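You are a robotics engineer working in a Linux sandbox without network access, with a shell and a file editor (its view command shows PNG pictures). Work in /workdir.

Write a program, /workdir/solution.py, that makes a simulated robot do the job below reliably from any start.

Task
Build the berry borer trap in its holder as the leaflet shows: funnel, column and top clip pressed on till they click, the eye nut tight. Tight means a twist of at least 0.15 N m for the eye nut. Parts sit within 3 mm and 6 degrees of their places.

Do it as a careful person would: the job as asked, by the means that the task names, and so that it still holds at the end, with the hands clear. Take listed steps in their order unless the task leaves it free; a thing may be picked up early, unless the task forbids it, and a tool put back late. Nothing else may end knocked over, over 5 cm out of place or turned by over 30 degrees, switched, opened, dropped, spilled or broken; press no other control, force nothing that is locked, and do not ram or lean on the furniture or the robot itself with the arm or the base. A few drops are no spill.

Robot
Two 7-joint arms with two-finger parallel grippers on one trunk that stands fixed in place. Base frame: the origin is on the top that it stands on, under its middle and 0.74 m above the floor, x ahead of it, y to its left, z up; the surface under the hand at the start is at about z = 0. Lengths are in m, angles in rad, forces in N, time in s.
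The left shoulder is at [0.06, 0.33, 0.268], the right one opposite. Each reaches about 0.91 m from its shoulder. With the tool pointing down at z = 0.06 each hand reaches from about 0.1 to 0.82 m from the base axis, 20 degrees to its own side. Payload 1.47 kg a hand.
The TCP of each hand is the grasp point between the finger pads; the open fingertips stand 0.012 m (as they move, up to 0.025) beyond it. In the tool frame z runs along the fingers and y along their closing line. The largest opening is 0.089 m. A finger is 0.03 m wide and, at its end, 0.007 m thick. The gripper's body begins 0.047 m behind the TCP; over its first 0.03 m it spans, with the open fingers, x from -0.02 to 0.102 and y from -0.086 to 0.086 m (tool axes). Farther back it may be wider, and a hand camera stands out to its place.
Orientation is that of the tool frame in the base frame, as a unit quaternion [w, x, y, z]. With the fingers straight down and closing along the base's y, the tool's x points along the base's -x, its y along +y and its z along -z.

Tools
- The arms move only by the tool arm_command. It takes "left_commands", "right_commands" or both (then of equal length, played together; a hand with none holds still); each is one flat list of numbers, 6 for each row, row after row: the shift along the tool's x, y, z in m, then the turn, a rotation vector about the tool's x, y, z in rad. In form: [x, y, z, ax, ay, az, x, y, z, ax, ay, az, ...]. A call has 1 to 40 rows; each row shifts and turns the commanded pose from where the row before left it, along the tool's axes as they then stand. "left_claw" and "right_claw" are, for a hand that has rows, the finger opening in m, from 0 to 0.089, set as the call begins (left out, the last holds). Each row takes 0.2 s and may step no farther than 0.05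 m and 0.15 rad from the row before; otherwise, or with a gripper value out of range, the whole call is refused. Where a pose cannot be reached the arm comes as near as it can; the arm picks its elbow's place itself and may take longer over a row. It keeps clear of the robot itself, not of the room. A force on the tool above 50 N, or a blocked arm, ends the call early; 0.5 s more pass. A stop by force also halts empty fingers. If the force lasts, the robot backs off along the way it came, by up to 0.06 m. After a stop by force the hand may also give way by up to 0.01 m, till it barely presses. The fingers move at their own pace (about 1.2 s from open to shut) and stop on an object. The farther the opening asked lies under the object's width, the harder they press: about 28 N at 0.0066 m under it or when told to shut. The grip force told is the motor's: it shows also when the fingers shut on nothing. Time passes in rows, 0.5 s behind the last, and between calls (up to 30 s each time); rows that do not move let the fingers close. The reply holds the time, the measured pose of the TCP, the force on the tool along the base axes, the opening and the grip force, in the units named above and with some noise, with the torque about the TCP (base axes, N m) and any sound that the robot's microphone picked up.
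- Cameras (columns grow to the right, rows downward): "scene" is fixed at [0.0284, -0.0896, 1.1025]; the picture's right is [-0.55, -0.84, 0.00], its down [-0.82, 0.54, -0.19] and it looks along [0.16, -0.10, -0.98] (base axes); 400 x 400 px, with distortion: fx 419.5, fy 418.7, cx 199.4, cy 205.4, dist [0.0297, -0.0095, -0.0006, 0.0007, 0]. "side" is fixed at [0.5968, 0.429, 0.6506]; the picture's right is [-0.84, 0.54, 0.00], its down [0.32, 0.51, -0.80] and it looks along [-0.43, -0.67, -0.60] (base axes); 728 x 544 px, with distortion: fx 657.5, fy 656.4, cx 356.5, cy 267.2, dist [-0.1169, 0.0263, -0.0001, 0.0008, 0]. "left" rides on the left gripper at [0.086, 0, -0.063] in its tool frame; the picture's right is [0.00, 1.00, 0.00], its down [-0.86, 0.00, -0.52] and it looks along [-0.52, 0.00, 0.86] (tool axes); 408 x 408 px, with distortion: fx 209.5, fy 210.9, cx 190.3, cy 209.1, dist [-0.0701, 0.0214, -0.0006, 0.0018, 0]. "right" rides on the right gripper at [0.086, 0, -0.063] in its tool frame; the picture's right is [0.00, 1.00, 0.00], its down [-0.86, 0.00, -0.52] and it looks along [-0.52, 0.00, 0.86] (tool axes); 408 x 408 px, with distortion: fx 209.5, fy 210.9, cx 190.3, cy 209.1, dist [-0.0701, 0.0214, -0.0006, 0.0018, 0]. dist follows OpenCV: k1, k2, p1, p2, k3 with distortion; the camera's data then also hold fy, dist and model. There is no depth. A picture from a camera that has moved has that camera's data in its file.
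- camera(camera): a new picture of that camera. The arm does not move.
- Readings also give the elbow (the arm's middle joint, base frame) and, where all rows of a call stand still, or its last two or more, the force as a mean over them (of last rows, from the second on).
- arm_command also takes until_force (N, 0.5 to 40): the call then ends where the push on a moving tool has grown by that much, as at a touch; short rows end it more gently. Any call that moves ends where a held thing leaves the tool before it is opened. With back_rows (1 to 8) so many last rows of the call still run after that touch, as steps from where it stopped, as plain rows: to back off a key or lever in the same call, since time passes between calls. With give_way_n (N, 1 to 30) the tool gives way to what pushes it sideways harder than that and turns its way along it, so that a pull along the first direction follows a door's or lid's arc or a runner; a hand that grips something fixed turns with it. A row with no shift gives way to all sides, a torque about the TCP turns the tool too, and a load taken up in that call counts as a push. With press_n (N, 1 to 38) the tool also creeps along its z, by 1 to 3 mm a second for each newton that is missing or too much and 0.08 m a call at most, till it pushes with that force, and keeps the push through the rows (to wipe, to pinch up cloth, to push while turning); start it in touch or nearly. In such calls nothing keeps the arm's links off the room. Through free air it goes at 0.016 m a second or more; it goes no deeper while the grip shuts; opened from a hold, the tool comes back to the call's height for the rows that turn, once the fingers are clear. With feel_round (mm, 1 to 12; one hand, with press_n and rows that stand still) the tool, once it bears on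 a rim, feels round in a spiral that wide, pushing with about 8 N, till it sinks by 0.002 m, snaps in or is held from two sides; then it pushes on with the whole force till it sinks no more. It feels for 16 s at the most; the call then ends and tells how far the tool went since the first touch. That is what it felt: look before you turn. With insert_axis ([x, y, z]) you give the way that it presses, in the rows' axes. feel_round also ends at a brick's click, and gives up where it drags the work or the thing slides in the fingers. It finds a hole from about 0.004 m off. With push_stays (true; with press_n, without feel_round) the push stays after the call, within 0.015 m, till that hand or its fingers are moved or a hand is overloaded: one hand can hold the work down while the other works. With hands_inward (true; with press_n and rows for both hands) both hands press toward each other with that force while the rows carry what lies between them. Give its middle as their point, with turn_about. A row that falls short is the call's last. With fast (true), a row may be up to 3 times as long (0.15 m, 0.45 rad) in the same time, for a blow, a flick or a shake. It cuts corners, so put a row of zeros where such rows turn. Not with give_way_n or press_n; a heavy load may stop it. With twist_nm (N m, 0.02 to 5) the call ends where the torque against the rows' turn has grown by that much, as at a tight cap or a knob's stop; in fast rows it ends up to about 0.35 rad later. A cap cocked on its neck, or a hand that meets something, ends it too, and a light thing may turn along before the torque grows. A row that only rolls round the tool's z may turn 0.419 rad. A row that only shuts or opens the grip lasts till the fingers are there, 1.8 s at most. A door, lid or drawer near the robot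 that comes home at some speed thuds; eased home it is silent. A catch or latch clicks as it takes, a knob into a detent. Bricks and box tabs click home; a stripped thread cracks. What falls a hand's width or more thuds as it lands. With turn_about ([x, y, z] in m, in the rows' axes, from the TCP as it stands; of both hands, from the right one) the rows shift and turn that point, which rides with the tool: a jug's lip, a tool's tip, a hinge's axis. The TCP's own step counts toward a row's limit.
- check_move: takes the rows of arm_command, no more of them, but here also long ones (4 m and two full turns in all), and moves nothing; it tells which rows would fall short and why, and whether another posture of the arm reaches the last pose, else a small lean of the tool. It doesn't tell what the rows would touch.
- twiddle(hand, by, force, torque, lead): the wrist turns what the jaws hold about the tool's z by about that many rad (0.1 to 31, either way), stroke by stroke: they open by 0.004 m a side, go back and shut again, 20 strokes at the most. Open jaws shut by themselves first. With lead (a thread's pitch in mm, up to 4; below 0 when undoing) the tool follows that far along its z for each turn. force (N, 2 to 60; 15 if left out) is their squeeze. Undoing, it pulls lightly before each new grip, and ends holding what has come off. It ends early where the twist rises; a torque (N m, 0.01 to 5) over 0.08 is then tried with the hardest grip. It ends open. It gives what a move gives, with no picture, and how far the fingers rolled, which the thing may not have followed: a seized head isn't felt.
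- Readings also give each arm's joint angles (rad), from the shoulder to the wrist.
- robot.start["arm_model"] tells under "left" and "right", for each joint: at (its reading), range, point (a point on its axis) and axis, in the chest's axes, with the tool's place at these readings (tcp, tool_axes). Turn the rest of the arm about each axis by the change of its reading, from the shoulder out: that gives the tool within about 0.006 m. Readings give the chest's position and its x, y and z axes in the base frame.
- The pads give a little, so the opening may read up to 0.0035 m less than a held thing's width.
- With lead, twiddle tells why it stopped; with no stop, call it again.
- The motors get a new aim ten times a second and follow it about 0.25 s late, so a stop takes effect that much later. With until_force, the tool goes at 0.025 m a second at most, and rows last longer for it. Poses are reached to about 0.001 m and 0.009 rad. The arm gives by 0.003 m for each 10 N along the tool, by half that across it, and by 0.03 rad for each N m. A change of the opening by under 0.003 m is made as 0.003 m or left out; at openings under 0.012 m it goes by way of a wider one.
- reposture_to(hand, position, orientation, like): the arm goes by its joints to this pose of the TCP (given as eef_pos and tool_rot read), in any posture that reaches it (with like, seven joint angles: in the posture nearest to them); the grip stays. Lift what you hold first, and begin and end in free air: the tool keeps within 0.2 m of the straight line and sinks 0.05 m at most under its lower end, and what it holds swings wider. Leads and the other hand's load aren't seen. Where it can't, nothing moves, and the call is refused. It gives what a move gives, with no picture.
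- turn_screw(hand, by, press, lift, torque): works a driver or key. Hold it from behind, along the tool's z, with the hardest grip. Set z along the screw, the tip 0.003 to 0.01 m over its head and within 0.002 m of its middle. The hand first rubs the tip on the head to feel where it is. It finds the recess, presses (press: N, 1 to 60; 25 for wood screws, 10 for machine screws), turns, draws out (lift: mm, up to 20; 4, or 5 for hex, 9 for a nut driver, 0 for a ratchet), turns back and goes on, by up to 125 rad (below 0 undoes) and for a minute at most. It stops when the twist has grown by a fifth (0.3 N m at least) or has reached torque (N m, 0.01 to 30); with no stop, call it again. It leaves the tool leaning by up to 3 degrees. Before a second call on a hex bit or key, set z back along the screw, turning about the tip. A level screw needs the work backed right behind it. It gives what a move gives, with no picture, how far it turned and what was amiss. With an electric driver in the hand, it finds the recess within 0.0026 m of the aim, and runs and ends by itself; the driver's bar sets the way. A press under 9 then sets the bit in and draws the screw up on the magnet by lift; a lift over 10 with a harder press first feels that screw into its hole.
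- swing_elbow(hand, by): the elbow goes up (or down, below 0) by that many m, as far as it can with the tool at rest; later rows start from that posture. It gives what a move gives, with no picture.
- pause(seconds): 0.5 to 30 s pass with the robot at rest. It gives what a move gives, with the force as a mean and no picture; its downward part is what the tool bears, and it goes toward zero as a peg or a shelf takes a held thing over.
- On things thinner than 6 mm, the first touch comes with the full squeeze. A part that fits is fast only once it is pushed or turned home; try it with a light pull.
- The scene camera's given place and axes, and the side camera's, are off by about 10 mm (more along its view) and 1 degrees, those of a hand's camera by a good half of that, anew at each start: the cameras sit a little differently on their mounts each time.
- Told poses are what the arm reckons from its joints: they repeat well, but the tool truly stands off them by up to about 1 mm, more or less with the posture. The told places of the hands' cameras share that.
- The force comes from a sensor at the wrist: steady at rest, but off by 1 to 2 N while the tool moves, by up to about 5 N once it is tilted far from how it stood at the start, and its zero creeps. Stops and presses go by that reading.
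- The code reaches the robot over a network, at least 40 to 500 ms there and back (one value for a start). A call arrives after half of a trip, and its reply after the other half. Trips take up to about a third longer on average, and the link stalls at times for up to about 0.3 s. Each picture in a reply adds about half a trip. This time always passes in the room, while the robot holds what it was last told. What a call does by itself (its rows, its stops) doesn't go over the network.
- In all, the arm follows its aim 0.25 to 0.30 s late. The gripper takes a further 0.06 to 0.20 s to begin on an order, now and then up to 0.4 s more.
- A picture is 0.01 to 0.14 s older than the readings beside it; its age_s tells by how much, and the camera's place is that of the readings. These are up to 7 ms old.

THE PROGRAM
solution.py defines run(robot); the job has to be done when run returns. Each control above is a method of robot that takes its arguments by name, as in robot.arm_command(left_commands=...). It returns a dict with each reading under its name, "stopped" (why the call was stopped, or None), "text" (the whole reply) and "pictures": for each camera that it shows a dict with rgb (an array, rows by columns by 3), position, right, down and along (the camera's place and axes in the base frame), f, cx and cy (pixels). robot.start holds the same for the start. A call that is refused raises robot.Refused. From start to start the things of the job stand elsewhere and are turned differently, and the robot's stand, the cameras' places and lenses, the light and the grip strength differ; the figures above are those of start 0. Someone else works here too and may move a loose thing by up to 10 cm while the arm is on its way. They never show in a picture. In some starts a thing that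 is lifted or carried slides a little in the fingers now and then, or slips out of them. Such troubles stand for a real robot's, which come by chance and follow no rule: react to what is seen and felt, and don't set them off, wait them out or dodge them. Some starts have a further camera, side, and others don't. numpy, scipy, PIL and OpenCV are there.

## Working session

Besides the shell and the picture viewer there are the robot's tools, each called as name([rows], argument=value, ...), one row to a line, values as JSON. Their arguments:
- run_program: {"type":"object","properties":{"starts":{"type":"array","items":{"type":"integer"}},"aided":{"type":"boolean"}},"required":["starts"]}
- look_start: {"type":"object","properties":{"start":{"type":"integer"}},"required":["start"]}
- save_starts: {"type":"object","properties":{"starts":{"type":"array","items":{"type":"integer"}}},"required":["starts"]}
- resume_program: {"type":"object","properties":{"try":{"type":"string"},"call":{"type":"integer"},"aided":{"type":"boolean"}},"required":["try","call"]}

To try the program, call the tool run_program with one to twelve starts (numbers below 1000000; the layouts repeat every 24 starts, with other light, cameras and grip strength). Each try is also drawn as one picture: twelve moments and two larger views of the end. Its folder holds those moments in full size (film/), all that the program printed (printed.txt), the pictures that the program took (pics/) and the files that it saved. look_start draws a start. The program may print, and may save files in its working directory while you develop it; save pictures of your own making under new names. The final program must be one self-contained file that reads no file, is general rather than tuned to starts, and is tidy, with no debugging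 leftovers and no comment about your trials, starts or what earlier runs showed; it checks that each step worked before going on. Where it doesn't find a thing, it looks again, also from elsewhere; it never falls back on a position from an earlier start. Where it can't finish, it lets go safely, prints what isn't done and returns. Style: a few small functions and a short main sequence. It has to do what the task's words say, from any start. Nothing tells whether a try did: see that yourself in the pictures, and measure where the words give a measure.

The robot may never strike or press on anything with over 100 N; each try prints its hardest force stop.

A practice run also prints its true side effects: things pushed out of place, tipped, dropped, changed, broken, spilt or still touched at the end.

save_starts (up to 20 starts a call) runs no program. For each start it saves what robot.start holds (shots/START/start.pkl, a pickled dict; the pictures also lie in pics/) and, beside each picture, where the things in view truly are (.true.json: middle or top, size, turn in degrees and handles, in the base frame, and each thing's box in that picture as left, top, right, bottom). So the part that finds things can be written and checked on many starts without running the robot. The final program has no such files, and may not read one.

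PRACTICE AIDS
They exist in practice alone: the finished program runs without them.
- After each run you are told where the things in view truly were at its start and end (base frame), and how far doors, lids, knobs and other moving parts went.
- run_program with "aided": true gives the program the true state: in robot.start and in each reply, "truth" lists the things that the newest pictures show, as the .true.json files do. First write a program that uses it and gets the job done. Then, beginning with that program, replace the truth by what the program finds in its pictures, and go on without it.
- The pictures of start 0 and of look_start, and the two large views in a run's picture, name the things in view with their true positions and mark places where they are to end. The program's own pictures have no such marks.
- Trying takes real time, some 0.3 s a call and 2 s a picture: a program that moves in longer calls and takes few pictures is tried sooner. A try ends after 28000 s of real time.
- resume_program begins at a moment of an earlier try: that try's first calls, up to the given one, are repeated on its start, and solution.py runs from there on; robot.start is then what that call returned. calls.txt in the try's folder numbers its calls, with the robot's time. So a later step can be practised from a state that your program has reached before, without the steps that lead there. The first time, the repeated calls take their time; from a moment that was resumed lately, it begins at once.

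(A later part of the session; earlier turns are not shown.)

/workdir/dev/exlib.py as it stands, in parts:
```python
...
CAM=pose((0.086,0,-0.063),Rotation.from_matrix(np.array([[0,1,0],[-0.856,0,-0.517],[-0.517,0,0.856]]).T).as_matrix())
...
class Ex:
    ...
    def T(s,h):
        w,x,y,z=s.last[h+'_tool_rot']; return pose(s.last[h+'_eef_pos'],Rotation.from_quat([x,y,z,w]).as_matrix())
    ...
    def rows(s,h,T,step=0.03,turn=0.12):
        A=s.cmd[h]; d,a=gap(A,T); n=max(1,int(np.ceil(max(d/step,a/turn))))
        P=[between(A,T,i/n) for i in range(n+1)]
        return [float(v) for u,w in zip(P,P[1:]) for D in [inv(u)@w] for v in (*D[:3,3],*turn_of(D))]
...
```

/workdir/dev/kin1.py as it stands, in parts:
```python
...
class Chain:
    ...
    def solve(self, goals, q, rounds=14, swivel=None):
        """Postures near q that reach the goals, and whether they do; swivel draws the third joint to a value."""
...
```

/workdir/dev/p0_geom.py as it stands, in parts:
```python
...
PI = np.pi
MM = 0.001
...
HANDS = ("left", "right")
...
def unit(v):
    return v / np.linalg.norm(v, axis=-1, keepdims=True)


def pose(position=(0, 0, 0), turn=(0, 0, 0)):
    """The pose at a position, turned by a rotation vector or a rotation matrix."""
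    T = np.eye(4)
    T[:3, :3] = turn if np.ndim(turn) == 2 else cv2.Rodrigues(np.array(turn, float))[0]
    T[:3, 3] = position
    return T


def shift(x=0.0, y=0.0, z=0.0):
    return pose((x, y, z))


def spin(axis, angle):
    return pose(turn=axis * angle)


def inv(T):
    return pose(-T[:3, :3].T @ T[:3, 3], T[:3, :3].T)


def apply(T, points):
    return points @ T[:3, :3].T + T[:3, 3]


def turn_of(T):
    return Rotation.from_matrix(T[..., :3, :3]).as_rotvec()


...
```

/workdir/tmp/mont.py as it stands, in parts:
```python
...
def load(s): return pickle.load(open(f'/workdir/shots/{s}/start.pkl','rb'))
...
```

View /workdir/tmp/a.png

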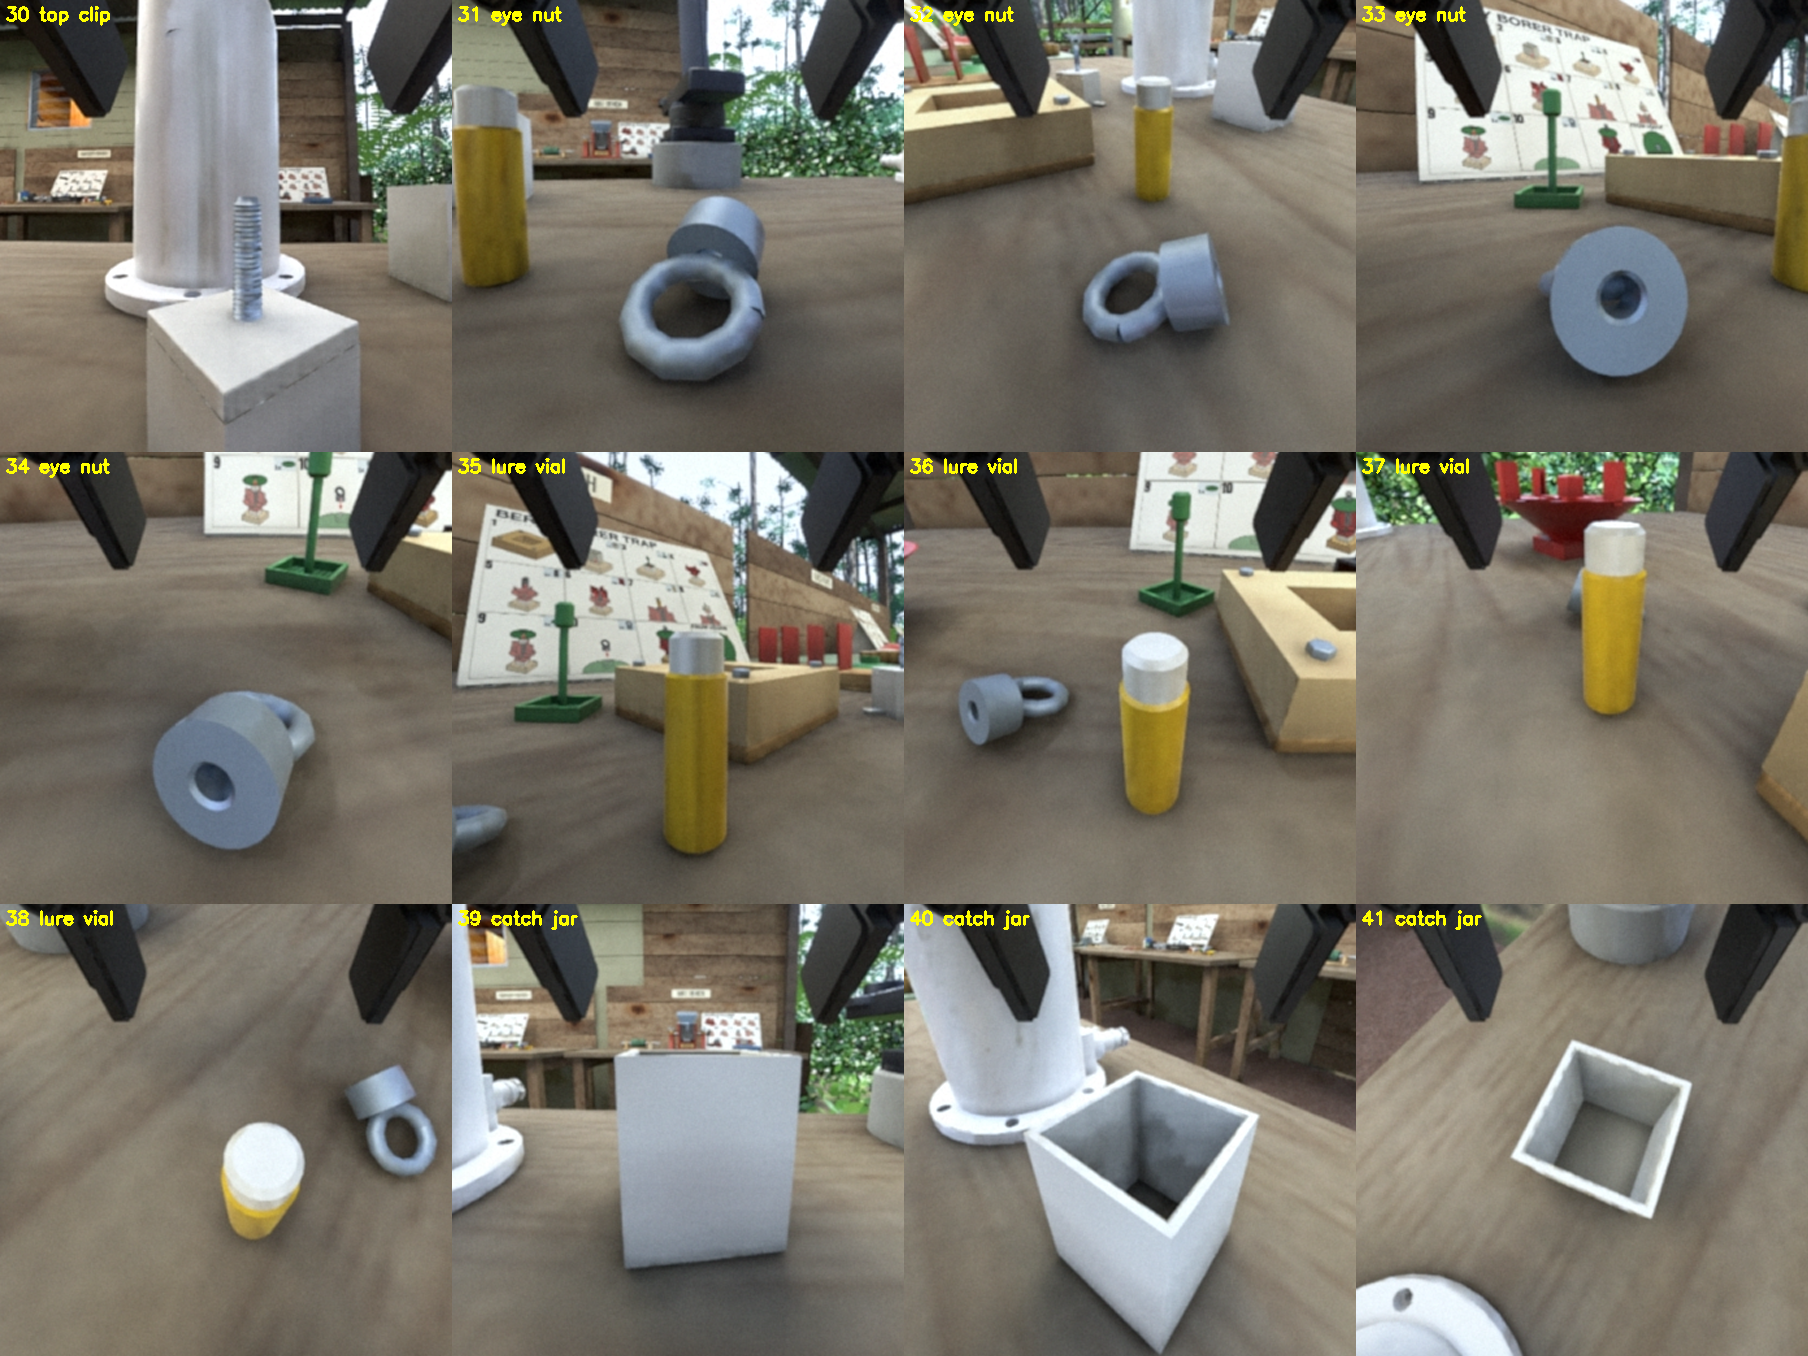

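View /workdir/tmp/b.png

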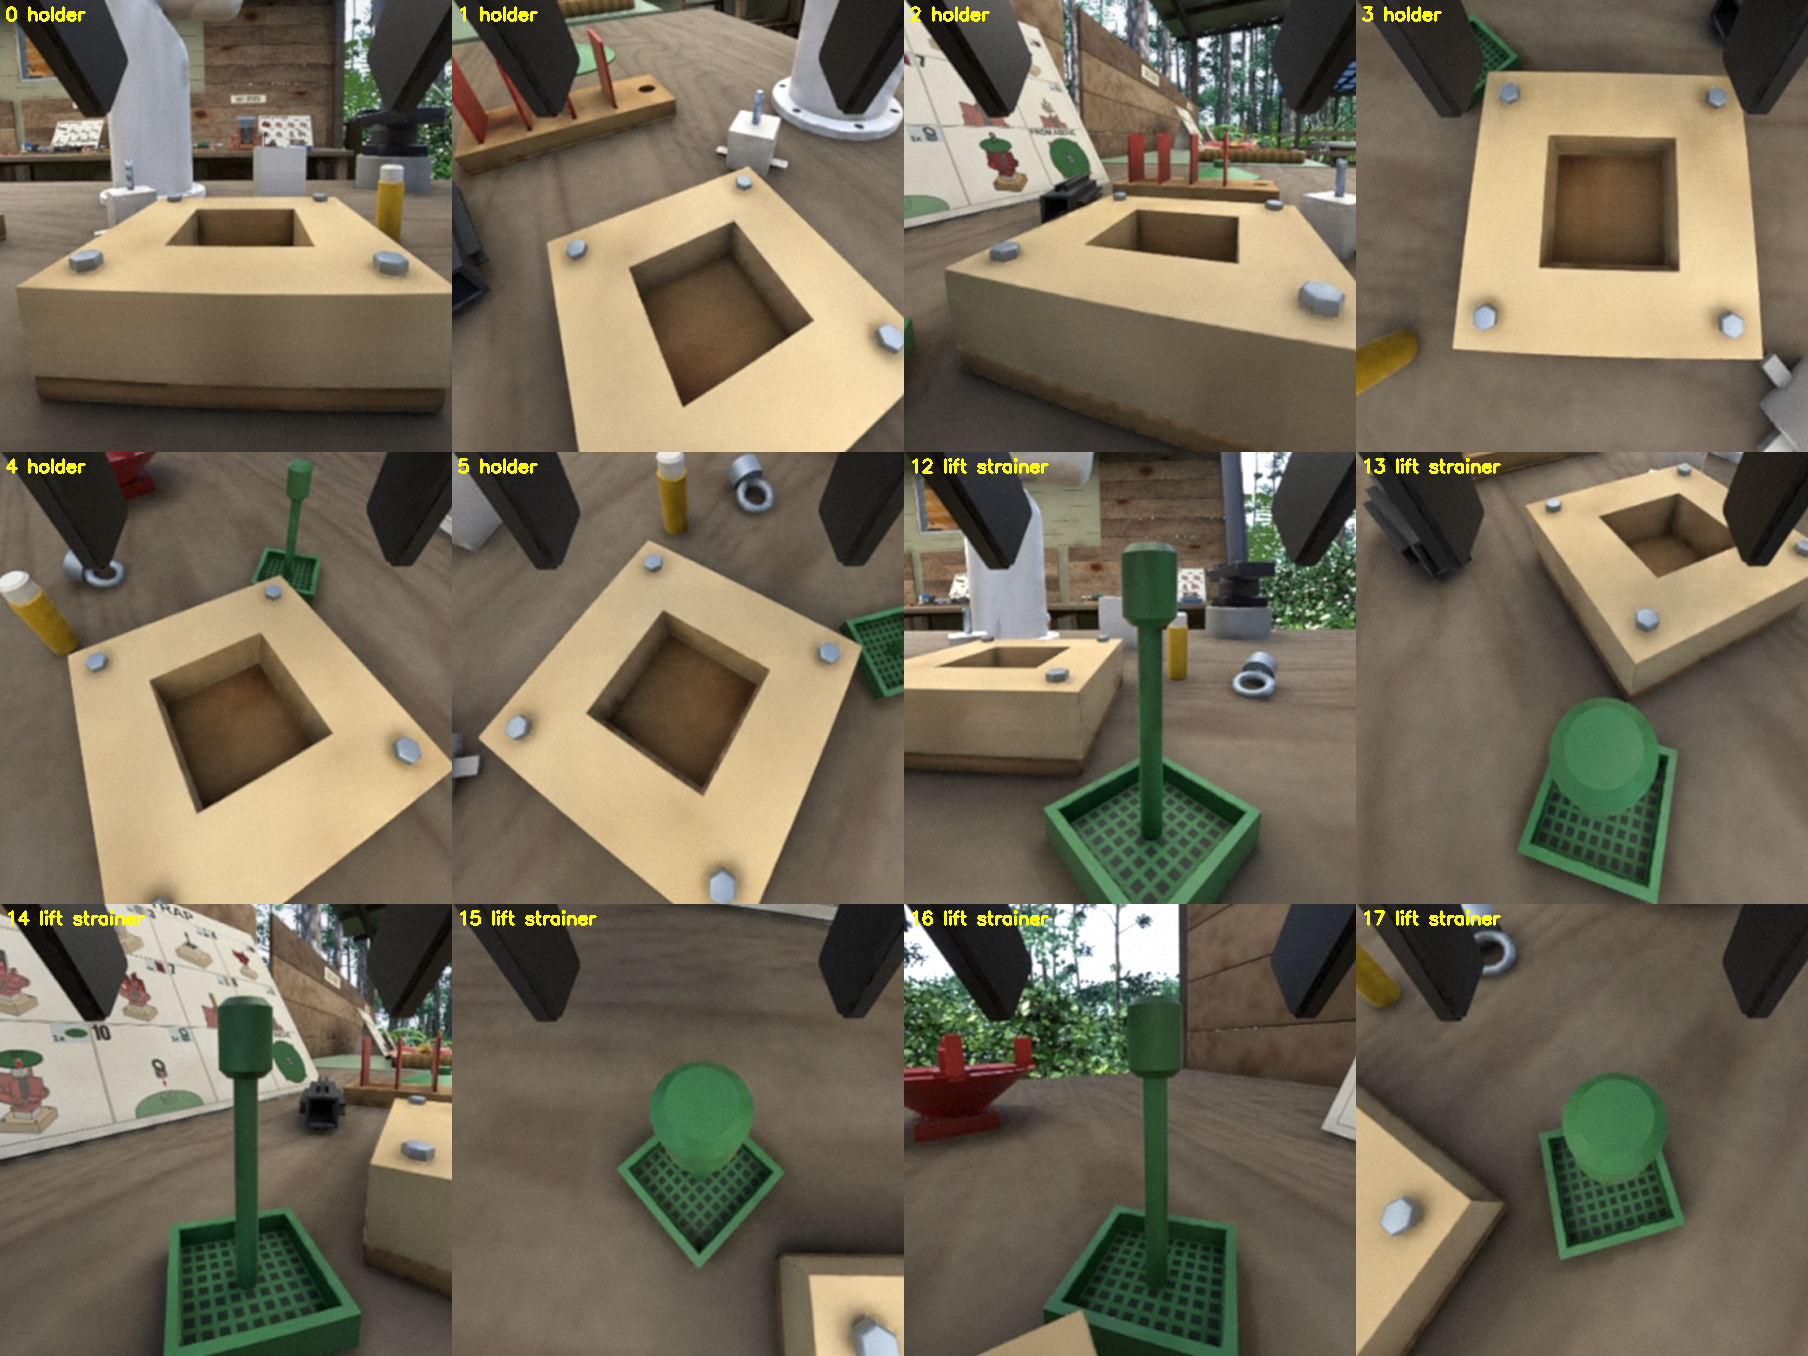

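View /workdir/tmp/c.png

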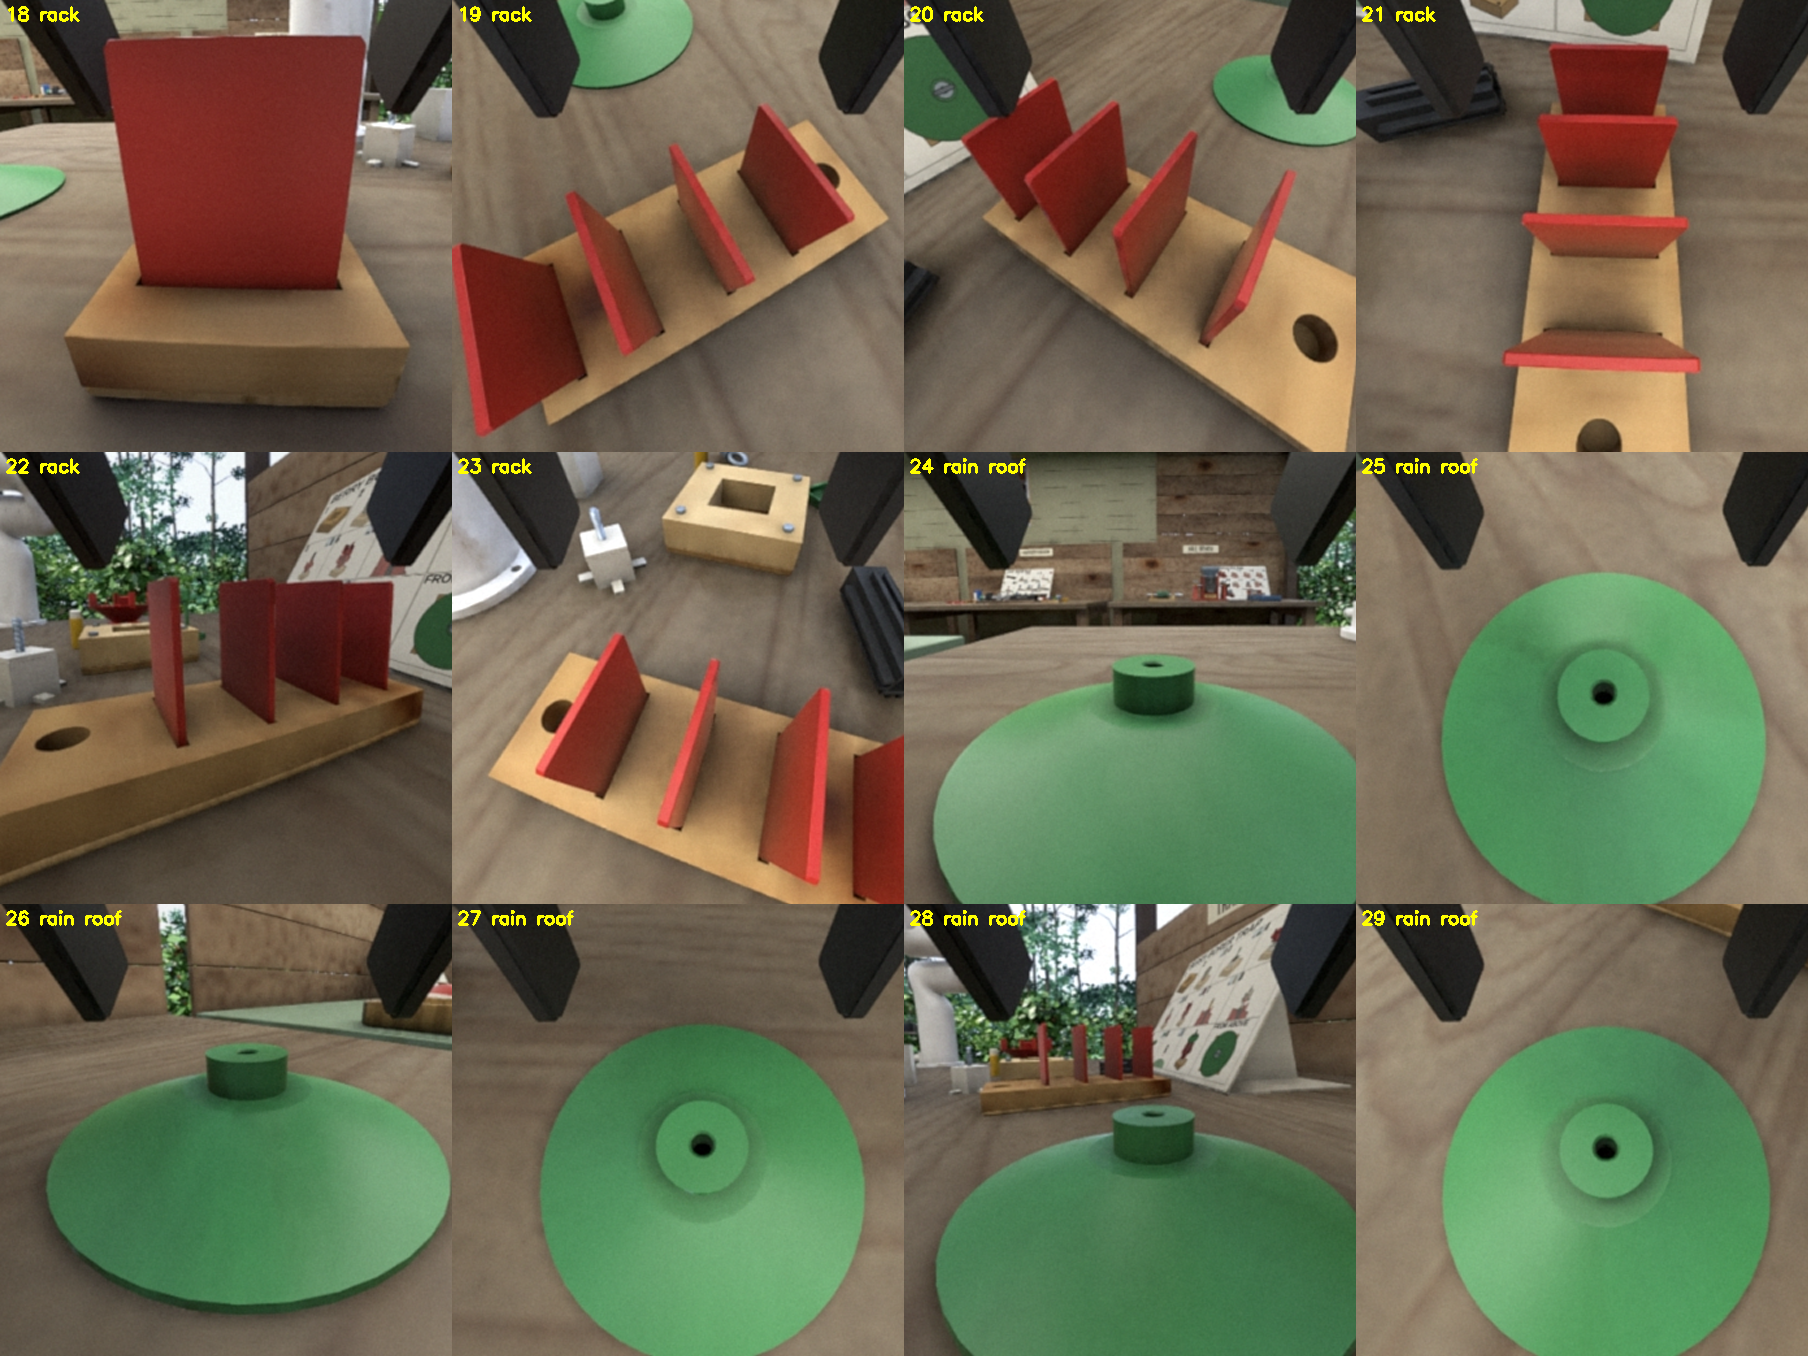

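```bash
cd /workdir; cat > dev/p1_shape.py <<'E'


# ---------------------------------------------------------------- solids

def loft(outline, *levels, at=np.eye(4)):
    """A convex solid: an outline, scaled and lifted by each (size, z) of levels. Sizes in mm."""
    rings = [np.c_[outline * size, np.full(len(outline), z)] for size, z in levels]
    return apply(at, np.array(rings) * MM)


def polygon(corners):
    angles = np.arange(corners) * 2 * PI / corners
    return np.c_[np.cos(angles), np.sin(angles)] / 2


SQUARE = np.array([[1, -1], [1, 1], [-1, 1], [-1, -1]]) / 2
ROUND = polygon(32)


def box(x, y, z):
    """A box between the given bounds, in mm."""
    return loft(SQUARE * [x[1] - x[0], y[1] - y[0]] + [sum(x) / 2, sum(y) / 2], (1, z[0]), (1, z[1]))


def fourfold(*solids):
    return [apply(spin(Z, k * PI / 2), solid) for k in range(4) for solid in solids]


def tube(outer, inner, z):
    return fourfold(box((inner / 2, outer / 2), (-outer / 2, outer / 2), z))


def bounding_planes(solid):
    """The planes (normal, offset) of a solid's bottom, its sides and its top."""
    ahead = np.roll(solid, -1, 1)
    sides = np.cross(ahead[:-1] - solid[1:], ahead[1:] - solid[:-1]).reshape(-1, 3)
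    caps = np.cross(solid[[0, -1], 1] - solid[[0, -1], 0], solid[[0, -1], 2] - solid[[0, -1], 1])
    normals = unit(np.vstack([-caps[0], sides, caps[1]]))
    return np.c_[normals, (normals @ solid.reshape(-1, 3).T).max(1)]


def edges_of(solid):
    """Each edge as (from, to, index of one face, index of the other)."""
    rings, corners = solid.shape[:2]

    def face(ring, corner):
        return int(np.clip(1 + ring * corners + corner % corners, 0, 1 + (rings - 1) * corners)) if ring >= 0 else 0

    for ring, corner in itertools.product(range(rings), range(corners)):
        yield solid[ring, corner], solid[ring, (corner + 1) % corners], face(ring - 1, corner), face(ring, corner)
        if ring < rings - 1:
            yield solid[ring, corner], solid[ring + 1, corner], face(ring, corner - 1), face(ring, corner)


class Shape:
    """A union of convex solids, with points along its free edges."""

    def __init__(self, solids, spacing=2 * MM):
        self.solids = solids
        planes = [bounding_planes(solid) for solid in solids]
        self.planes, self.starts = np.vstack(planes), np.cumsum([0] + [len(p) for p in planes[:-1]])
        self.corners = np.vstack([solid.reshape(-1, 3) for solid in solids])
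        self.low, self.high = self.corners.min(0), self.corners.max(0)
        samples = []
        for solid, faces in zip(solids, planes):
            for a, b, i, j in edges_of(solid):
                count = max(1, round(np.linalg.norm(b - a) / spacing))
                samples += [(a + (b - a) * (k + 0.5) / count, unit(b - a), faces[i, :3], faces[j, :3])
                            for k in range(count)]
        points, along, first, second = np.array(samples).transpose(1, 0, 2)
        self.free = ~(self.contains(points + 0.2 * MM * (first - 0.4 * second))
                      | self.contains(points + 0.2 * MM * (second - 0.4 * first)))
        self.all_points = points
        self.points, self.along, self.first, self.second = (a[self.free] for a in (points, along, first, second))

    def contains(self, points):
        outside = points @ self.planes[:, :3].T - self.planes[:, 3]
        return (np.maximum.reduceat(outside, self.starts, axis=1) < 0).any(1)

    def hides(self, points, eye, slack=-0.1 * MM):
        """Whether the shape, grown by slack, lies between each point and the eye."""
        room = self.planes[:, 3] + slack - points @ self.planes[:, :3].T
        rate = (eye - points) @ self.planes[:, :3].T + 1e-12
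        share = room / rate
        enter = np.maximum.reduceat(np.where(rate < 0, share, 0), self.starts, axis=1)
        leave = np.minimum.reduceat(np.where(rate > 0, share, 1), self.starts, axis=1)
        return (np.maximum(enter, 0) < np.minimum(leave, 1)).any(1)

    def visible_edges(self, eye):
        """Indices of the edge points that show from eye as an outline or as a sharp crease."""
        sight = unit(eye - self.points)
        a, b = (sight * self.first).sum(1), (sight * self.second).sum(1)
        crease = (np.minimum(a, b) > 0) & ((self.first * self.second).sum(1) < 0.5)
        index = np.flatnonzero((a * b < 0) | crease)
        return index[~self.hides(self.points[index], eye)]
E
cat > dev/models.py <<'E'
P0=dict(
 holder=dict(W=116,w=52.5,H=36,F=6),
 jar=dict(W=50,w=45,H=62,F=2.5),
 strainer=dict(W=42,w=37,h=8,f=2,d=5,D=11,z0=63,H=78,c=1.2),
 funnel=dict(S=56,s=14,z1=20,d1=44,D=134,zr=48,t=2.5,sw=4,zs=51,hub=24,B=16,c=1.5,zb=67,p0=52,p1=64,pw=4,ps=2,H=76,pb=61.5),
 column=dict(W=24,w=18,H=85,r=18,a=2,b=4,z0=0,z1=72),
 vane=dict(W=49,t=3,H=72),
 rack=dict(x0=-115,x1=75,W=66,H=18),
 vial=dict(D=16,d=14,h=42,H=52,c=1.2),
 clip=dict(W=30,H=32,L=28,tw=3.5,th=3,d=6,T=57),
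 roof=dict(D=136,t=2.5,d=38,z=20,hub=26,H=31,hole=7),
 nut=dict(D=22,h=13,R=10,r=3,zc=24,hole=7.5),
)
def ring_solids(R,r,zc,n=12):
    out=[]
    for k in range(n):
        a,b=2*PI*k/n,2*PI*(k+1)/n
        sec=lambda t:[( (R+2*r*u)*np.cos(t),-2*r*v,zc+(R+2*r*u)*np.sin(t)) for u,v in polygon(12)]
        out.append(np.array([sec(a),sec(b)])[:,::-1]*MM)
    return out
def solids(n,p):
    g=type('P',(),p)
    if n=='holder': return tube(g.W,g.w,(g.F,g.H))
    if n=='jar': return tube(g.W,g.w,(0,g.H))
    if n=='strainer': return tube(g.W,g.w,(0,g.h))+[loft(ROUND,(g.d,g.f),(g.d,g.z0+1)),loft(ROUND,(g.D-2*g.c,g.z0),(g.D,g.z0+g.c),(g.D,g.H-g.c),(g.D-2*g.c,g.H))]
    if n=='funnel': return [loft(SQUARE,(g.S,0),(g.S,g.s)),loft(polygon(48),(g.d1,g.z1),(g.D,g.zr-g.t),(g.D,g.zr)),loft(SQUARE,(g.hub,g.zr-1),(g.hub,g.zs)),loft(SQUARE,(g.B,g.zs-1),(g.B,g.zb-g.c),(g.B-2*g.c,g.zb))]+fourfold(box((0,g.p1),(-g.sw,g.sw),(g.zr-1,g.zs)),box((g.p0,g.p1),(g.ps,g.pw),(g.zs-1,g.H)),box((g.p0,g.p1),(-g.pw,-g.ps),(g.zs-1,g.H)),box((g.pb,g.p1),(-g.pw,g.pw),(g.zs-1,g.H)))
    if n=='column': return tube(g.W,g.w,(0,g.H))+fourfold(box((g.W/2-1,g.r),(g.a,g.b),(g.z0,g.z1)),box((g.W/2-1,g.r),(-g.b,-g.a),(g.z0,g.z1)))
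    if n=='vane': return [box((-g.W/2,g.W/2),(-g.t/2,g.t/2),(0,g.H))]
    if n=='rack': return [box((-g.W/2,g.W/2),(g.x0,g.x1),(0,g.H))]
    if n=='vial': return [loft(ROUND,(g.D,0),(g.D,g.h)),loft(ROUND,(g.d,g.h-1),(g.d,g.H-g.c),(g.d-2*g.c,g.H))]
    if n=='clip': return [loft(SQUARE,(g.W,0),(g.W,g.H)),loft(ROUND,(g.d,g.H-1),(g.d,g.T))]+fourfold(box((0,g.L),(-g.tw,g.tw),(0,g.th)))
    if n=='roof': return [loft(polygon(48),(g.D,0),(g.D,g.t),(g.d,g.z)),loft(ROUND,(g.hub,g.z-1),(g.hub,g.H)),loft(ROUND,(g.hole,g.H-1),(g.hole,g.H+0.15))]
    if n=='nut': return [loft(ROUND,(g.D,0),(g.D,g.h)),loft(ROUND,(g.hole,-0.15),(g.hole,1))]+ring_solids(g.R,g.r,g.zc)
E
cat > dev/view0.py <<'E'
class View:
    def __init__(self,picture,fix=np.eye(4)):
        self.rgb=picture['rgb']; self.pic=picture
        self.told=pose(picture['position'],Rotation.from_matrix(np.c_[picture['right'],picture['down'],picture['along']]).as_matrix())
        self.pose=self.told@fix
        self.focal=np.array([picture['f'],picture.get('fy',picture['f'])]); self.centre=np.array([picture['cx'],picture['cy']]); self.dist=np.array(picture.get('dist',np.zeros(5)),float)
        self.shade=np.log(cv2.GaussianBlur(self.rgb.astype(np.float32),(0,0),0.6)+25)
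    def pixels(self,P):
        x,y=P[...,0]/np.maximum(P[...,2],1e-3),P[...,1]/np.maximum(P[...,2],1e-3); k1,k2,p1,p2,k3=self.dist; r=np.minimum(x*x+y*y,3); g=1+r*(k1+r*(k2+r*k3))
        return np.stack([x*g+2*p1*x*y+p2*(r+2*x*x),y*g+p1*(r+2*y*y)+2*p2*x*y],-1)*self.focal+self.centre
    def project(self,P): return self.pixels(apply(inv(self.pose),P))
    def rays(self,uv):
        K=np.array([[self.focal[0],0,self.centre[0]],[0,self.focal[1],self.centre[1]],[0,0,1]])
        n=cv2.undistortPointsIter(np.array(uv,float).reshape(-1,1,2),K,self.dist,None,None,(3,30,1e-9))[:,0]
        return np.c_[n,np.ones(len(n))]@self.pose[:3,:3].T
    def ground(self,uv,z=0):
        d=self.rays(uv); return self.pose[:3,3]+d*((z-self.pose[2,3])/d[:,2])[:,None]
def sample(img,uv):
    s=uv.shape[:-1]; u=uv.reshape(s[0],-1,2).astype(np.float32)
    return np.stack([ndimage.map_coordinates(img[...,c],[u[...,1],u[...,0]],order=1,mode='nearest') for c in range(3)],-1).reshape(*s,3)
def find_edges(v,uv,n,reach,raw=False):
    t=np.arange(-reach-1,reach+1.01,0.5); tang=n[:,::-1]*[1,-1]
    img=cv2.GaussianBlur(v.rgb.astype(np.float32),(0,0),0.6)
    prof=sum(sample(img,uv[:,None]+n[:,None]*t[None,:,None]+tang[:,None]*k) for k in (-1,0,1))/3
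    g=np.linalg.norm(prof[:,2:]-prof[:,:-2],axis=-1); t=t[1:-1]
    rel=g/(np.linalg.norm(prof[:,1:-1],axis=-1)+40)
    peak=(g[:,1:-1]>=g[:,:-2])&(g[:,1:-1]>g[:,2:])
    sc=np.sqrt(rel[:,1:-1])*peak*np.exp(-0.5*(t[1:-1]/(0.7*reach))**2)
    k=sc.argmax(1)+1; i=np.arange(len(k)); a,b,c=g[i,k-1],g[i,k],g[i,k+1]
    return t[k]+0.25*(a-c)/np.minimum(a-2*b+c,-1e-6), rel[i,k]*peak[i,k-1]
E
cat > tmp/base.py <<'E'
import sys,glob,json,os
for f in ('p0_geom','kin1','p1_shape','models','view0','exlib'): exec(open(f'/workdir/dev/{f}.py').read())
def runlog(n): return pickle.load(open(glob.glob(f'/workdir/runs/{n}*/log.pkl')[0],'rb'))
def stateT(st,h):
    w,x,y,z=st[h+'_tool_rot']; return pose(st[h+'_eef_pos'],Rotation.from_quat([x,y,z,w]).as_matrix())
E
cat > tmp/t.py <<'E'
exec(open('/workdir/tmp/base.py').read())
for s in range(0,40,2):
    if not os.path.exists(f'/workdir/shots/{s}/start.pkl'): continue
    st=pickle.load(open(f'/workdir/shots/{s}/start.pkl','rb'))
    o=[]
    for h in HANDS:
        p=st['pictures'][h]; M=inv(stateT(st,h))@View(p).told; o+=[M[:3,3]*1000,np.degrees(turn_of(inv(CAM)@M)).round(1),p['f'],p['cx'],p['cy'],p['dist'][0]]
    print(s,*o[:6],*o[6:9],st['pictures'][h]['rgb'].shape,st['pictures']['scene']['f'],st['pictures']['scene']['rgb'].shape)
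L=runlog('007')
for h in HANDS:
    M=np.array([inv(stateT(e['state'],h))@View(e['pic']).told for e in L if e['cam']==h]); print(M[:,:3,3].mean(0)*1000,M[:,:3,3].std(0)*1000,turn_of(inv(CAM)@M).mean(0),turn_of(inv(CAM)@M).std(0))
E
python3 tmp/t.py
```

```text
0 [ 85.5278  -0.0852 -63.4287] [-0.1 -0.   0. ] 209.5 190.3 209.1 -0.0701 [ 87.2  -0.2 -62.5] [-0.  -0.1 -0. ] 209.5 (408, 408, 3) 419.5 (400, 400, 3)
2 [ 85.3     -0.0706 -63.3   ] [ 0.  0. -0.] 209.5 190.3 209.1 -0.0701 [ 87.075    0.     -62.5743] [ 0.1 -0.1  0. ] 209.5 (408, 408, 3) 350.0 (400, 400, 3)
6 [ 85.1736  -0.3264 -63.2699] [ 0.  0. -0.] 209.5 190.3 209.1 -0.0701 [ 86.8  -0.3 -62.7] [ 0.  -0.  -0.1] 209.5 (408, 408, 3) 475.7 (400, 400, 3)
8 [ 85.3  -0.3 -63.3] [-0.1  0.  -0.1] 209.5 190.3 209.1 -0.0701 [ 87.1   0.  -62.5] [-0.1 -0.   0. ] 209.5 (408, 408, 3) 531.6 (400, 400, 3)
10 [ 85.5  -0.2 -63.5] [-0.   0.1 -0. ] 209.5 190.3 209.1 -0.0701 [ 87.3     -0.2246 -62.2997] [-0.1  0.1  0. ] 209.5 (408, 408, 3) 387.2 (400, 400, 3)
12 [ 85.1  -0.2 -62.5] [ 0.   0.  -0.1] 209.5 190.3 209.1 -0.0701 [ 87.2  -0.2 -62.3] [-0.   0.  -0.1] 209.5 (408, 408, 3) 491.6 (400, 400, 3)
14 [ 85.2  -0.2 -63.1] [ 0. -0. -0.] 209.5 190.3 209.1 -0.0701 [ 87.4   0.  -62.8] [-0.  0.  0.] 209.5 (408, 408, 3) 413.0 (400, 400, 3)
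16 [ 85.4  -0.2 -63.3] [-0.   0.1  0. ] 209.5 190.3 209.1 -0.0701 [ 87.2  -0.3 -62.3] [-0.   0.   0.1] 209.5 (408, 408, 3) 446.6 (400, 400, 3)
18 [ 85.2009   0.303  -63.3009] [-0. -0.  0.] 209.5 190.3 209.1 -0.0701 [ 87.1  -0.4 -62.1] [ 0.1 -0.1  0. ] 209.5 (408, 408, 3) 398.8 (400, 400, 3)
20 [ 85.2997   0.2964 -62.8997] [-0.1 -0.1  0.1] 209.5 190.3 209.1 -0.0701 [ 87.4  -0.3 -62.5] [-0. -0.  0.] 209.5 (408, 408, 3) 390.9 (400, 400, 3)
22 [ 85.5   0.  -62.9] [ 0. -0. -0.] 209.5 190.3 209.1 -0.0701 [ 86.8994  -0.3738 -62.4   ] [-0.  -0.  -0.1] 209.5 (408, 408, 3) 545.2 (400, 400, 3)
24 [ 85.7  -0.2 -63.2] [-0. -0.  0.] 209.5 190.3 209.1 -0.0701 [ 87.3  -0.5 -62.4] [-0.  0.  0.] 209.5 (408, 408, 3) 456.4 (400, 400, 3)
26 [ 84.8747  -0.2699 -62.5699] [ 0.1  0.  -0.1] 209.5 190.3 209.1 -0.0701 [ 87.2  -0.1 -62.3] [ 0.  0. -0.] 209.5 (408, 408, 3) 317.5 (400, 400, 3)
28 [ 86.1  -0.2 -62.9] [-0.  -0.  -0.1] 209.5 190.3 209.1 -0.0701 [ 86.9752  -0.1    -62.4741] [ 0.  -0.1  0. ] 209.5 (408, 408, 3) 387.5 (400, 400, 3)
30 [ 85.5     -0.2734 -63.3007] [ 0.  -0.1 -0.2] 209.5 190.3 209.1 -0.0701 [ 87.1006  -0.2258 -62.1   ] [-0.  -0.  -0.1] 209.5 (408, 408, 3) 470.5 (400, 400, 3)
32 [ 85.5  -0.1 -63.5] [ 0. -0. -0.] 209.5 190.3 209.1 -0.0701 [ 87.6527  -0.0503 -62.4488] [-0.1 -0.   0. ] 209.5 (408, 408, 3) 416.5 (400, 400, 3)
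34 [ 85.5     -0.0734 -63.3003] [-0. -0.  0.] 209.5 190.3 209.1 -0.0701 [ 87.3  -0.3 -62.3] [-0.  0.  0.] 209.5 (408, 408, 3) 415.9 (400, 400, 3)
38 [ 85.3   0.  -63.2] [ 0.  -0.1  0.1] 209.5 190.3 209.1 -0.0701 [ 87.2     -0.0746 -62.7003] [ 0.  -0.1 -0. ] 209.5 (408, 408, 3) 434.8 (400, 400, 3)
[ 85.3615  -0.0678 -63.4482] [0.2093 0.2418 0.2631] [ 0.0003 -0.      0.0007] [0.0019 0.0008 0.0012]
[ 87.1333  -0.2475 -62.435 ] [0.2829 0.2197 0.2458] [-0.0001 -0.0003  0.0001] [0.0015 0.0013 0.001 ]
```

```bash
cd /workdir; cat > tmp/bundle.py <<'E'
exec(open('/workdir/tmp/base.py').read())
import copy
from scipy.optimize import least_squares
def rest(n,p):
    if n=='column': return shift(z=p['r']*MM)@spin(Y,PI/2)@shift(z=-p['H']/2*MM)
    if n=='nut': return shift(z=8*MM)@spin(X,np.radians(110))@shift(z=-19*MM)
    return np.eye(4)
def objT(o,P):
    x=o['x']; T=pose((x[0],x[1],x[3]),Z*x[2])@pose(turn=(x[4],x[5],0)); return T@rest(o['n'],P[o['n']])
class Bundle:
    def __init__(s,L,objs,P,fix):
        s.L=L; s.objs=objs; s.P=P; s.fix=fix; s.V=[View(e['pic']) for e in L]; s.dv=[np.zeros(6) for e in L]
    def setviews(s):
        for v,e,d in zip(s.V,s.L,s.dv):
            f=s.fix[e['cam']]; v.pose=pose(d[:3])@v.told@pose(f[:3],f[3:])@pose(turn=d[3:])
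    def shapes(s): return {n:Shape(solids(n,s.P[n])) for n in {o['n'] for o in s.objs}}
    def visible(s,vi,oi,S):
        v=s.V[vi]; o=s.objs[oi]; T=objT(o,s.P); sh=S[o['n']]; eye=v.pose[:3,3]
        idx=sh.visible_edges(apply(inv(T),eye)); W=apply(T,sh.points[idx]); C=apply(inv(v.pose),W); uv=v.pixels(C)
        ok=(C[:,2]>0.03)&(uv>4).all(1)&(uv<403).all(1)&~((uv[:,1]>235)&(np.abs(np.abs(uv[:,0]-195)-120)<65))&(uv[:,1]<380)&(np.linalg.norm(C[:,:2],axis=1)<1.4*C[:,2])
        idx,W=idx[ok],W[ok]
        for j,p in enumerate(s.objs):
            if j!=oi and len(idx):
                Ti=inv(objT(p,s.P)); h=S[p['n']].hides(apply(Ti,W),apply(Ti,eye)); idx,W=idx[~h],W[~h]
        return idx,W,sh.along[idx]@T[:3,:3].T
    def step(s,reach,names,dims,cams=True,perview=False,maxd=0.2,views=None):
        s.setviews(); S=s.shapes(); cols={}; rows=[]; rhs=[]; wts=[]; tags=[]
        def col(k): return cols.setdefault(k,len(cols))
        dP={}
        for n in names:
            for k in dims.get(n,()):
                p=dict(s.P[n]); p[k]+=1e-3; dP[n,k]=(Shape(solids(n,p)).all_points,)
                a=dP[n,k][0]
                dP[n,k]=(apply(rest(n,p),a)-apply(rest(n,s.P[n]),S[n].all_points))[S[n].free]/1e-3 if a.shape==S[n].all_points.shape else None
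        for vi,(v,e) in enumerate(zip(s.V,s.L)):
            if views is not None and vi not in views: continue
            for oi,o in enumerate(s.objs):
                if o['n'] not in names or np.linalg.norm(objT(o,s.P)[:3,3]-v.pose[:3,3])>maxd: continue
                idx,W,A=s.visible(vi,oi,S)
                if len(idx)<10: continue
                uv=v.project(W); t=unit(v.project(W+1e-4*A)-uv); n=t[:,::-1]*[1,-1]
                off,st=find_edges(v,uv,n,reach)
                G=np.stack([((v.project(W+1e-5*a)-uv)*n).sum(1)/1e-5 for a in np.eye(3)],1)
                J={}; x=o['x']; c=np.array([x[0],x[1],x[3]]); Rz=spin(Z,x[2])[:3,:3]
                J[col((oi,0))]=G[:,0]; J[col((oi,1))]=G[:,1]; J[col((oi,2))]=(G*np.cross(Z,W-c)).sum(1)
                for k in o.get('free',()): J[col((oi,k))]=G[:,2] if k==3 else (G*np.cross(Rz[:,k-4],W-c)).sum(1)
                for k in dims.get(o['n'],()):
                    if dP[o['n'],k] is not None: J[col((o['n'],k))]=(G*(dP[o['n'],k][idx]@(objT(o,s.P)@inv(rest(o['n'],s.P[o['n']])))[:3,:3].T)).sum(1)
                R=v.pose[:3,:3]; c=v.pose[:3,3]
                for k in range(3):
                    if cams: J[col((e['cam'],k))]=-G@R[:,k]; J[col((e['cam'],3+k))]=-(G*np.cross(R[:,k],W-c)).sum(1)
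                    if perview: J[col(('v',vi,k))]=-G[:,k]; J[col(('v',vi,3+k))]=-(G*np.cross(R[:,k],W-c)).sum(1)
                rows.append(J); rhs.append(off); wts.append(np.clip(st/0.1,0,1)**2); tags+=[(vi,oi)]*len(off)
        A=np.zeros((sum(map(len,rhs)),len(cols))); i=0
        for J,r in zip(rows,rhs):
            for k,c in J.items(): A[i:i+len(r),k]=c
            i+=len(r)
        b=np.concatenate(rhs); w0=np.concatenate(wts); lam=np.zeros(len(cols)); pr=np.zeros(len(cols))
        for k,c in cols.items():
            if k[0]=='v': lam[c]=1/(0.0005 if k[2]<3 else 0.002)**2; pr[c]=-s.dv[k[1]][k[2]]
            elif k[0] in s.P: lam[c]=1/0.7**2
            else: lam[c]=1/0.02**2
        r=b; sig=max(0.35,reach/5)
        for it in range(6):
            w=w0/(1+(r/sig)**2)**(1 if it<2 else 2)/sig**2; x=np.linalg.solve(A.T@(A*w[:,None])+np.diag(lam),A.T@(w*b)+lam*pr); r=b-A@x
        for k,c in cols.items():
            if k[0]=='v': s.dv[k[1]][k[2]]+=x[c]
            elif k[0] in HANDS: s.fix[k[0]][k[1]]+=x[c]
            elif k[0] in s.P: s.P[k[0]][k[1]]+=x[c]
            else: s.objs[k[0]]['x'][k[1]]+=x[c]
        return np.median(np.abs(r[w0>0.5]))
    def draw(s,vis,out,cols=3,scale=2,crop=(0,0,408,408)):
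        s.setviews(); S=s.shapes(); ims=[]
        for vi in vis:
            v=s.V[vi]; im=cv2.resize((255*(v.rgb[:,:,::-1]/255.)**0.75).astype(np.uint8),None,fx=scale,fy=scale,interpolation=cv2.INTER_CUBIC)
            for oi in range(len(s.objs)):
                idx,W,A=s.visible(vi,oi,S)
                for u in v.project(W): cv2.circle(im,tuple(int(round(8*((x+0.5)*scale-0.5))) for x in u),8,(255,255,0),-1,shift=3)
            im=im[int(crop[1]*scale):int(crop[3]*scale),int(crop[0]*scale):int(crop[2]*scale)][::-1,::-1].copy(); cv2.putText(im,str(vi),(5,20),0,0.6,(0,255,255),2); ims.append(im)
        while len(ims)%cols: ims.append(np.zeros_like(ims[0]))
        cv2.imwrite(out,np.vstack([np.hstack(ims[i:i+cols]) for i in range(0,len(ims),cols)]))
    def save(s,f='/workdir/tmp/b0.pkl'): pickle.dump((s.objs,s.P,s.fix,s.dv),open(f,'wb'))
    def report(s,names=None):
        for h in s.fix: print(h,s.fix[h][:3]*1000,np.degrees(s.fix[h][3:]))
        for o in s.objs:
            if names is None or o['n'] in names: print(o['n'],o['x'][[0,1,3]]*1000,np.degrees(o['x'][[2,4,5]]),{k:round(float(v),2) for k,v in s.P[o['n']].items()})
def loadb():
    objs,P,fix,dv=pickle.load(open('/workdir/tmp/b0.pkl','rb')); B=Bundle(runlog('007'),objs,P,fix); B.dv=dv; return B
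E
cat > tmp/t.py <<'E'
exec(open('/workdir/tmp/bundle.py').read())
L=runlog('007')
O=lambda n,x,y,a,z=0,free=():dict(n=n,x=np.array([x,y,np.radians(a),z,0,0]),free=free)
objs=[O('holder',0.288,-0.213,-1.5),O('jar',0.076,-0.177,-82),O('strainer',0.363,-0.137,-136),O('funnel',0.296,0.083,99),O('column',0.392,-0.321,104),O('vial',0.215,-0.116,0),O('clip',0.189,-0.304,-143),O('roof',0.27,-0.628,0),O('nut',0.247,-0.065,54,0,(3,4,5)),O('rack',0.315,-0.432,-92)]+[O('vane',x,y,-92,0.004,(3,4,5)) for x,y in((0.261,-0.43),(0.297,-0.431),(0.333,-0.432),(0.369,-0.434))]
B=Bundle(L,objs,copy.deepcopy(P0),{h:np.zeros(6) for h in HANDS})
for r in (14,12,10,8,6,4,3,3):
    print(B.step(r,['holder','roof','jar','vial','funnel','strainer'],{'holder':['W','w','H'],'roof':['hub']} if r<11 else {}))
B.report(); B.save()
B.draw([1,3,7,14,23,26,36,40,44],'/workdir/tmp/a.png',3,1.5)
E
python3 tmp/t.py
```

```text
2.973029736617595
2.3652530191836534
2.086760643575433
1.6799878936921127
1.3672760618967428
1.046895378636345
0.8792078533770487
0.8852508231627751
left [ 1.9773 -0.9274 -2.6775] [ 0.6497 -0.2038 -0.1891]
right [1.2301 2.1123 0.7247] [-0.1292 -0.3754  0.247 ]
holder [ 285.2723 -217.0416    0.    ] [-2.4027  0.      0.    ] {'W': 118.38, 'w': 54.54, 'H': 36.67, 'F': 6.0}
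jar [  77.2173 -177.9632    0.    ] [-82.0642   0.       0.    ] {'W': 50.0, 'w': 45.0, 'H': 62.0, 'F': 2.5}
strainer [ 363.9752 -136.5649    0.    ] [-136.105    0.       0.   ] {'W': 42.0, 'w': 37.0, 'h': 8.0, 'f': 2.0, 'd': 5.0, 'D': 11.0, 'z0': 63.0, 'H': 78.0, 'c': 1.2}
funnel [296.7627  82.3915   0.    ] [99.5902  0.      0.    ] {'S': 56.0, 's': 14.0, 'z1': 20.0, 'd1': 44.0, 'D': 134.0, 'zr': 48.0, 't': 2.5, 'sw': 4.0, 'zs': 51.0, 'hub': 24.0, 'B': 16.0, 'c': 1.5, 'zb': 67.0, 'p0': 52.0, 'p1': 64.0, 'pw': 4.0, 'ps': 2.0, 'H': 76.0, 'pb': 61.5}
column [ 392. -321.    0.] [104.   0.   0.] {'W': 24.0, 'w': 18.0, 'H': 85.0, 'r': 18.0, 'a': 2.0, 'b': 4.0, 'z0': 0.0, 'z1': 72.0}
vial [ 216.4416 -116.2832    0.    ] [-1.0924  0.      0.    ] {'D': 16.0, 'd': 14.0, 'h': 42.0, 'H': 52.0, 'c': 1.2}
clip [ 189. -304.    0.] [-143.    0.    0.] {'W': 30.0, 'H': 32.0, 'L': 28.0, 'tw': 3.5, 'th': 3.0, 'd': 6.0, 'T': 57.0}
roof [ 267.9182 -629.8513    0.    ] [0.3424 0.     0.    ] {'D': 136.0, 't': 2.5, 'd': 38.0, 'z': 20.0, 'hub': 28.76, 'H': 31.0, 'hole': 7.0}
nut [247. -65.   0.] [54.  0.  0.] {'D': 22.0, 'h': 13.0, 'R': 10.0, 'r': 3.0, 'zc': 24.0, 'hole': 7.5}
rack [ 315. -432.    0.] [-92.   0.   0.] {'x0': -115.0, 'x1': 75.0, 'W': 66.0, 'H': 18.0}
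vane [ 261. -430.    4.] [-92.   0.   0.] {'W': 49.0, 't': 3.0, 'H': 72.0}
vane [ 297. -431.    4.] [-92.   0.   0.] {'W': 49.0, 't': 3.0, 'H': 72.0}
vane [ 333. -432.    4.] [-92.   0.   0.] {'W': 49.0, 't': 3.0, 'H': 72.0}
vane [ 369. -434.    4.] [-92.   0.   0.] {'W': 49.0, 't': 3.0, 'H': 72.0}
```

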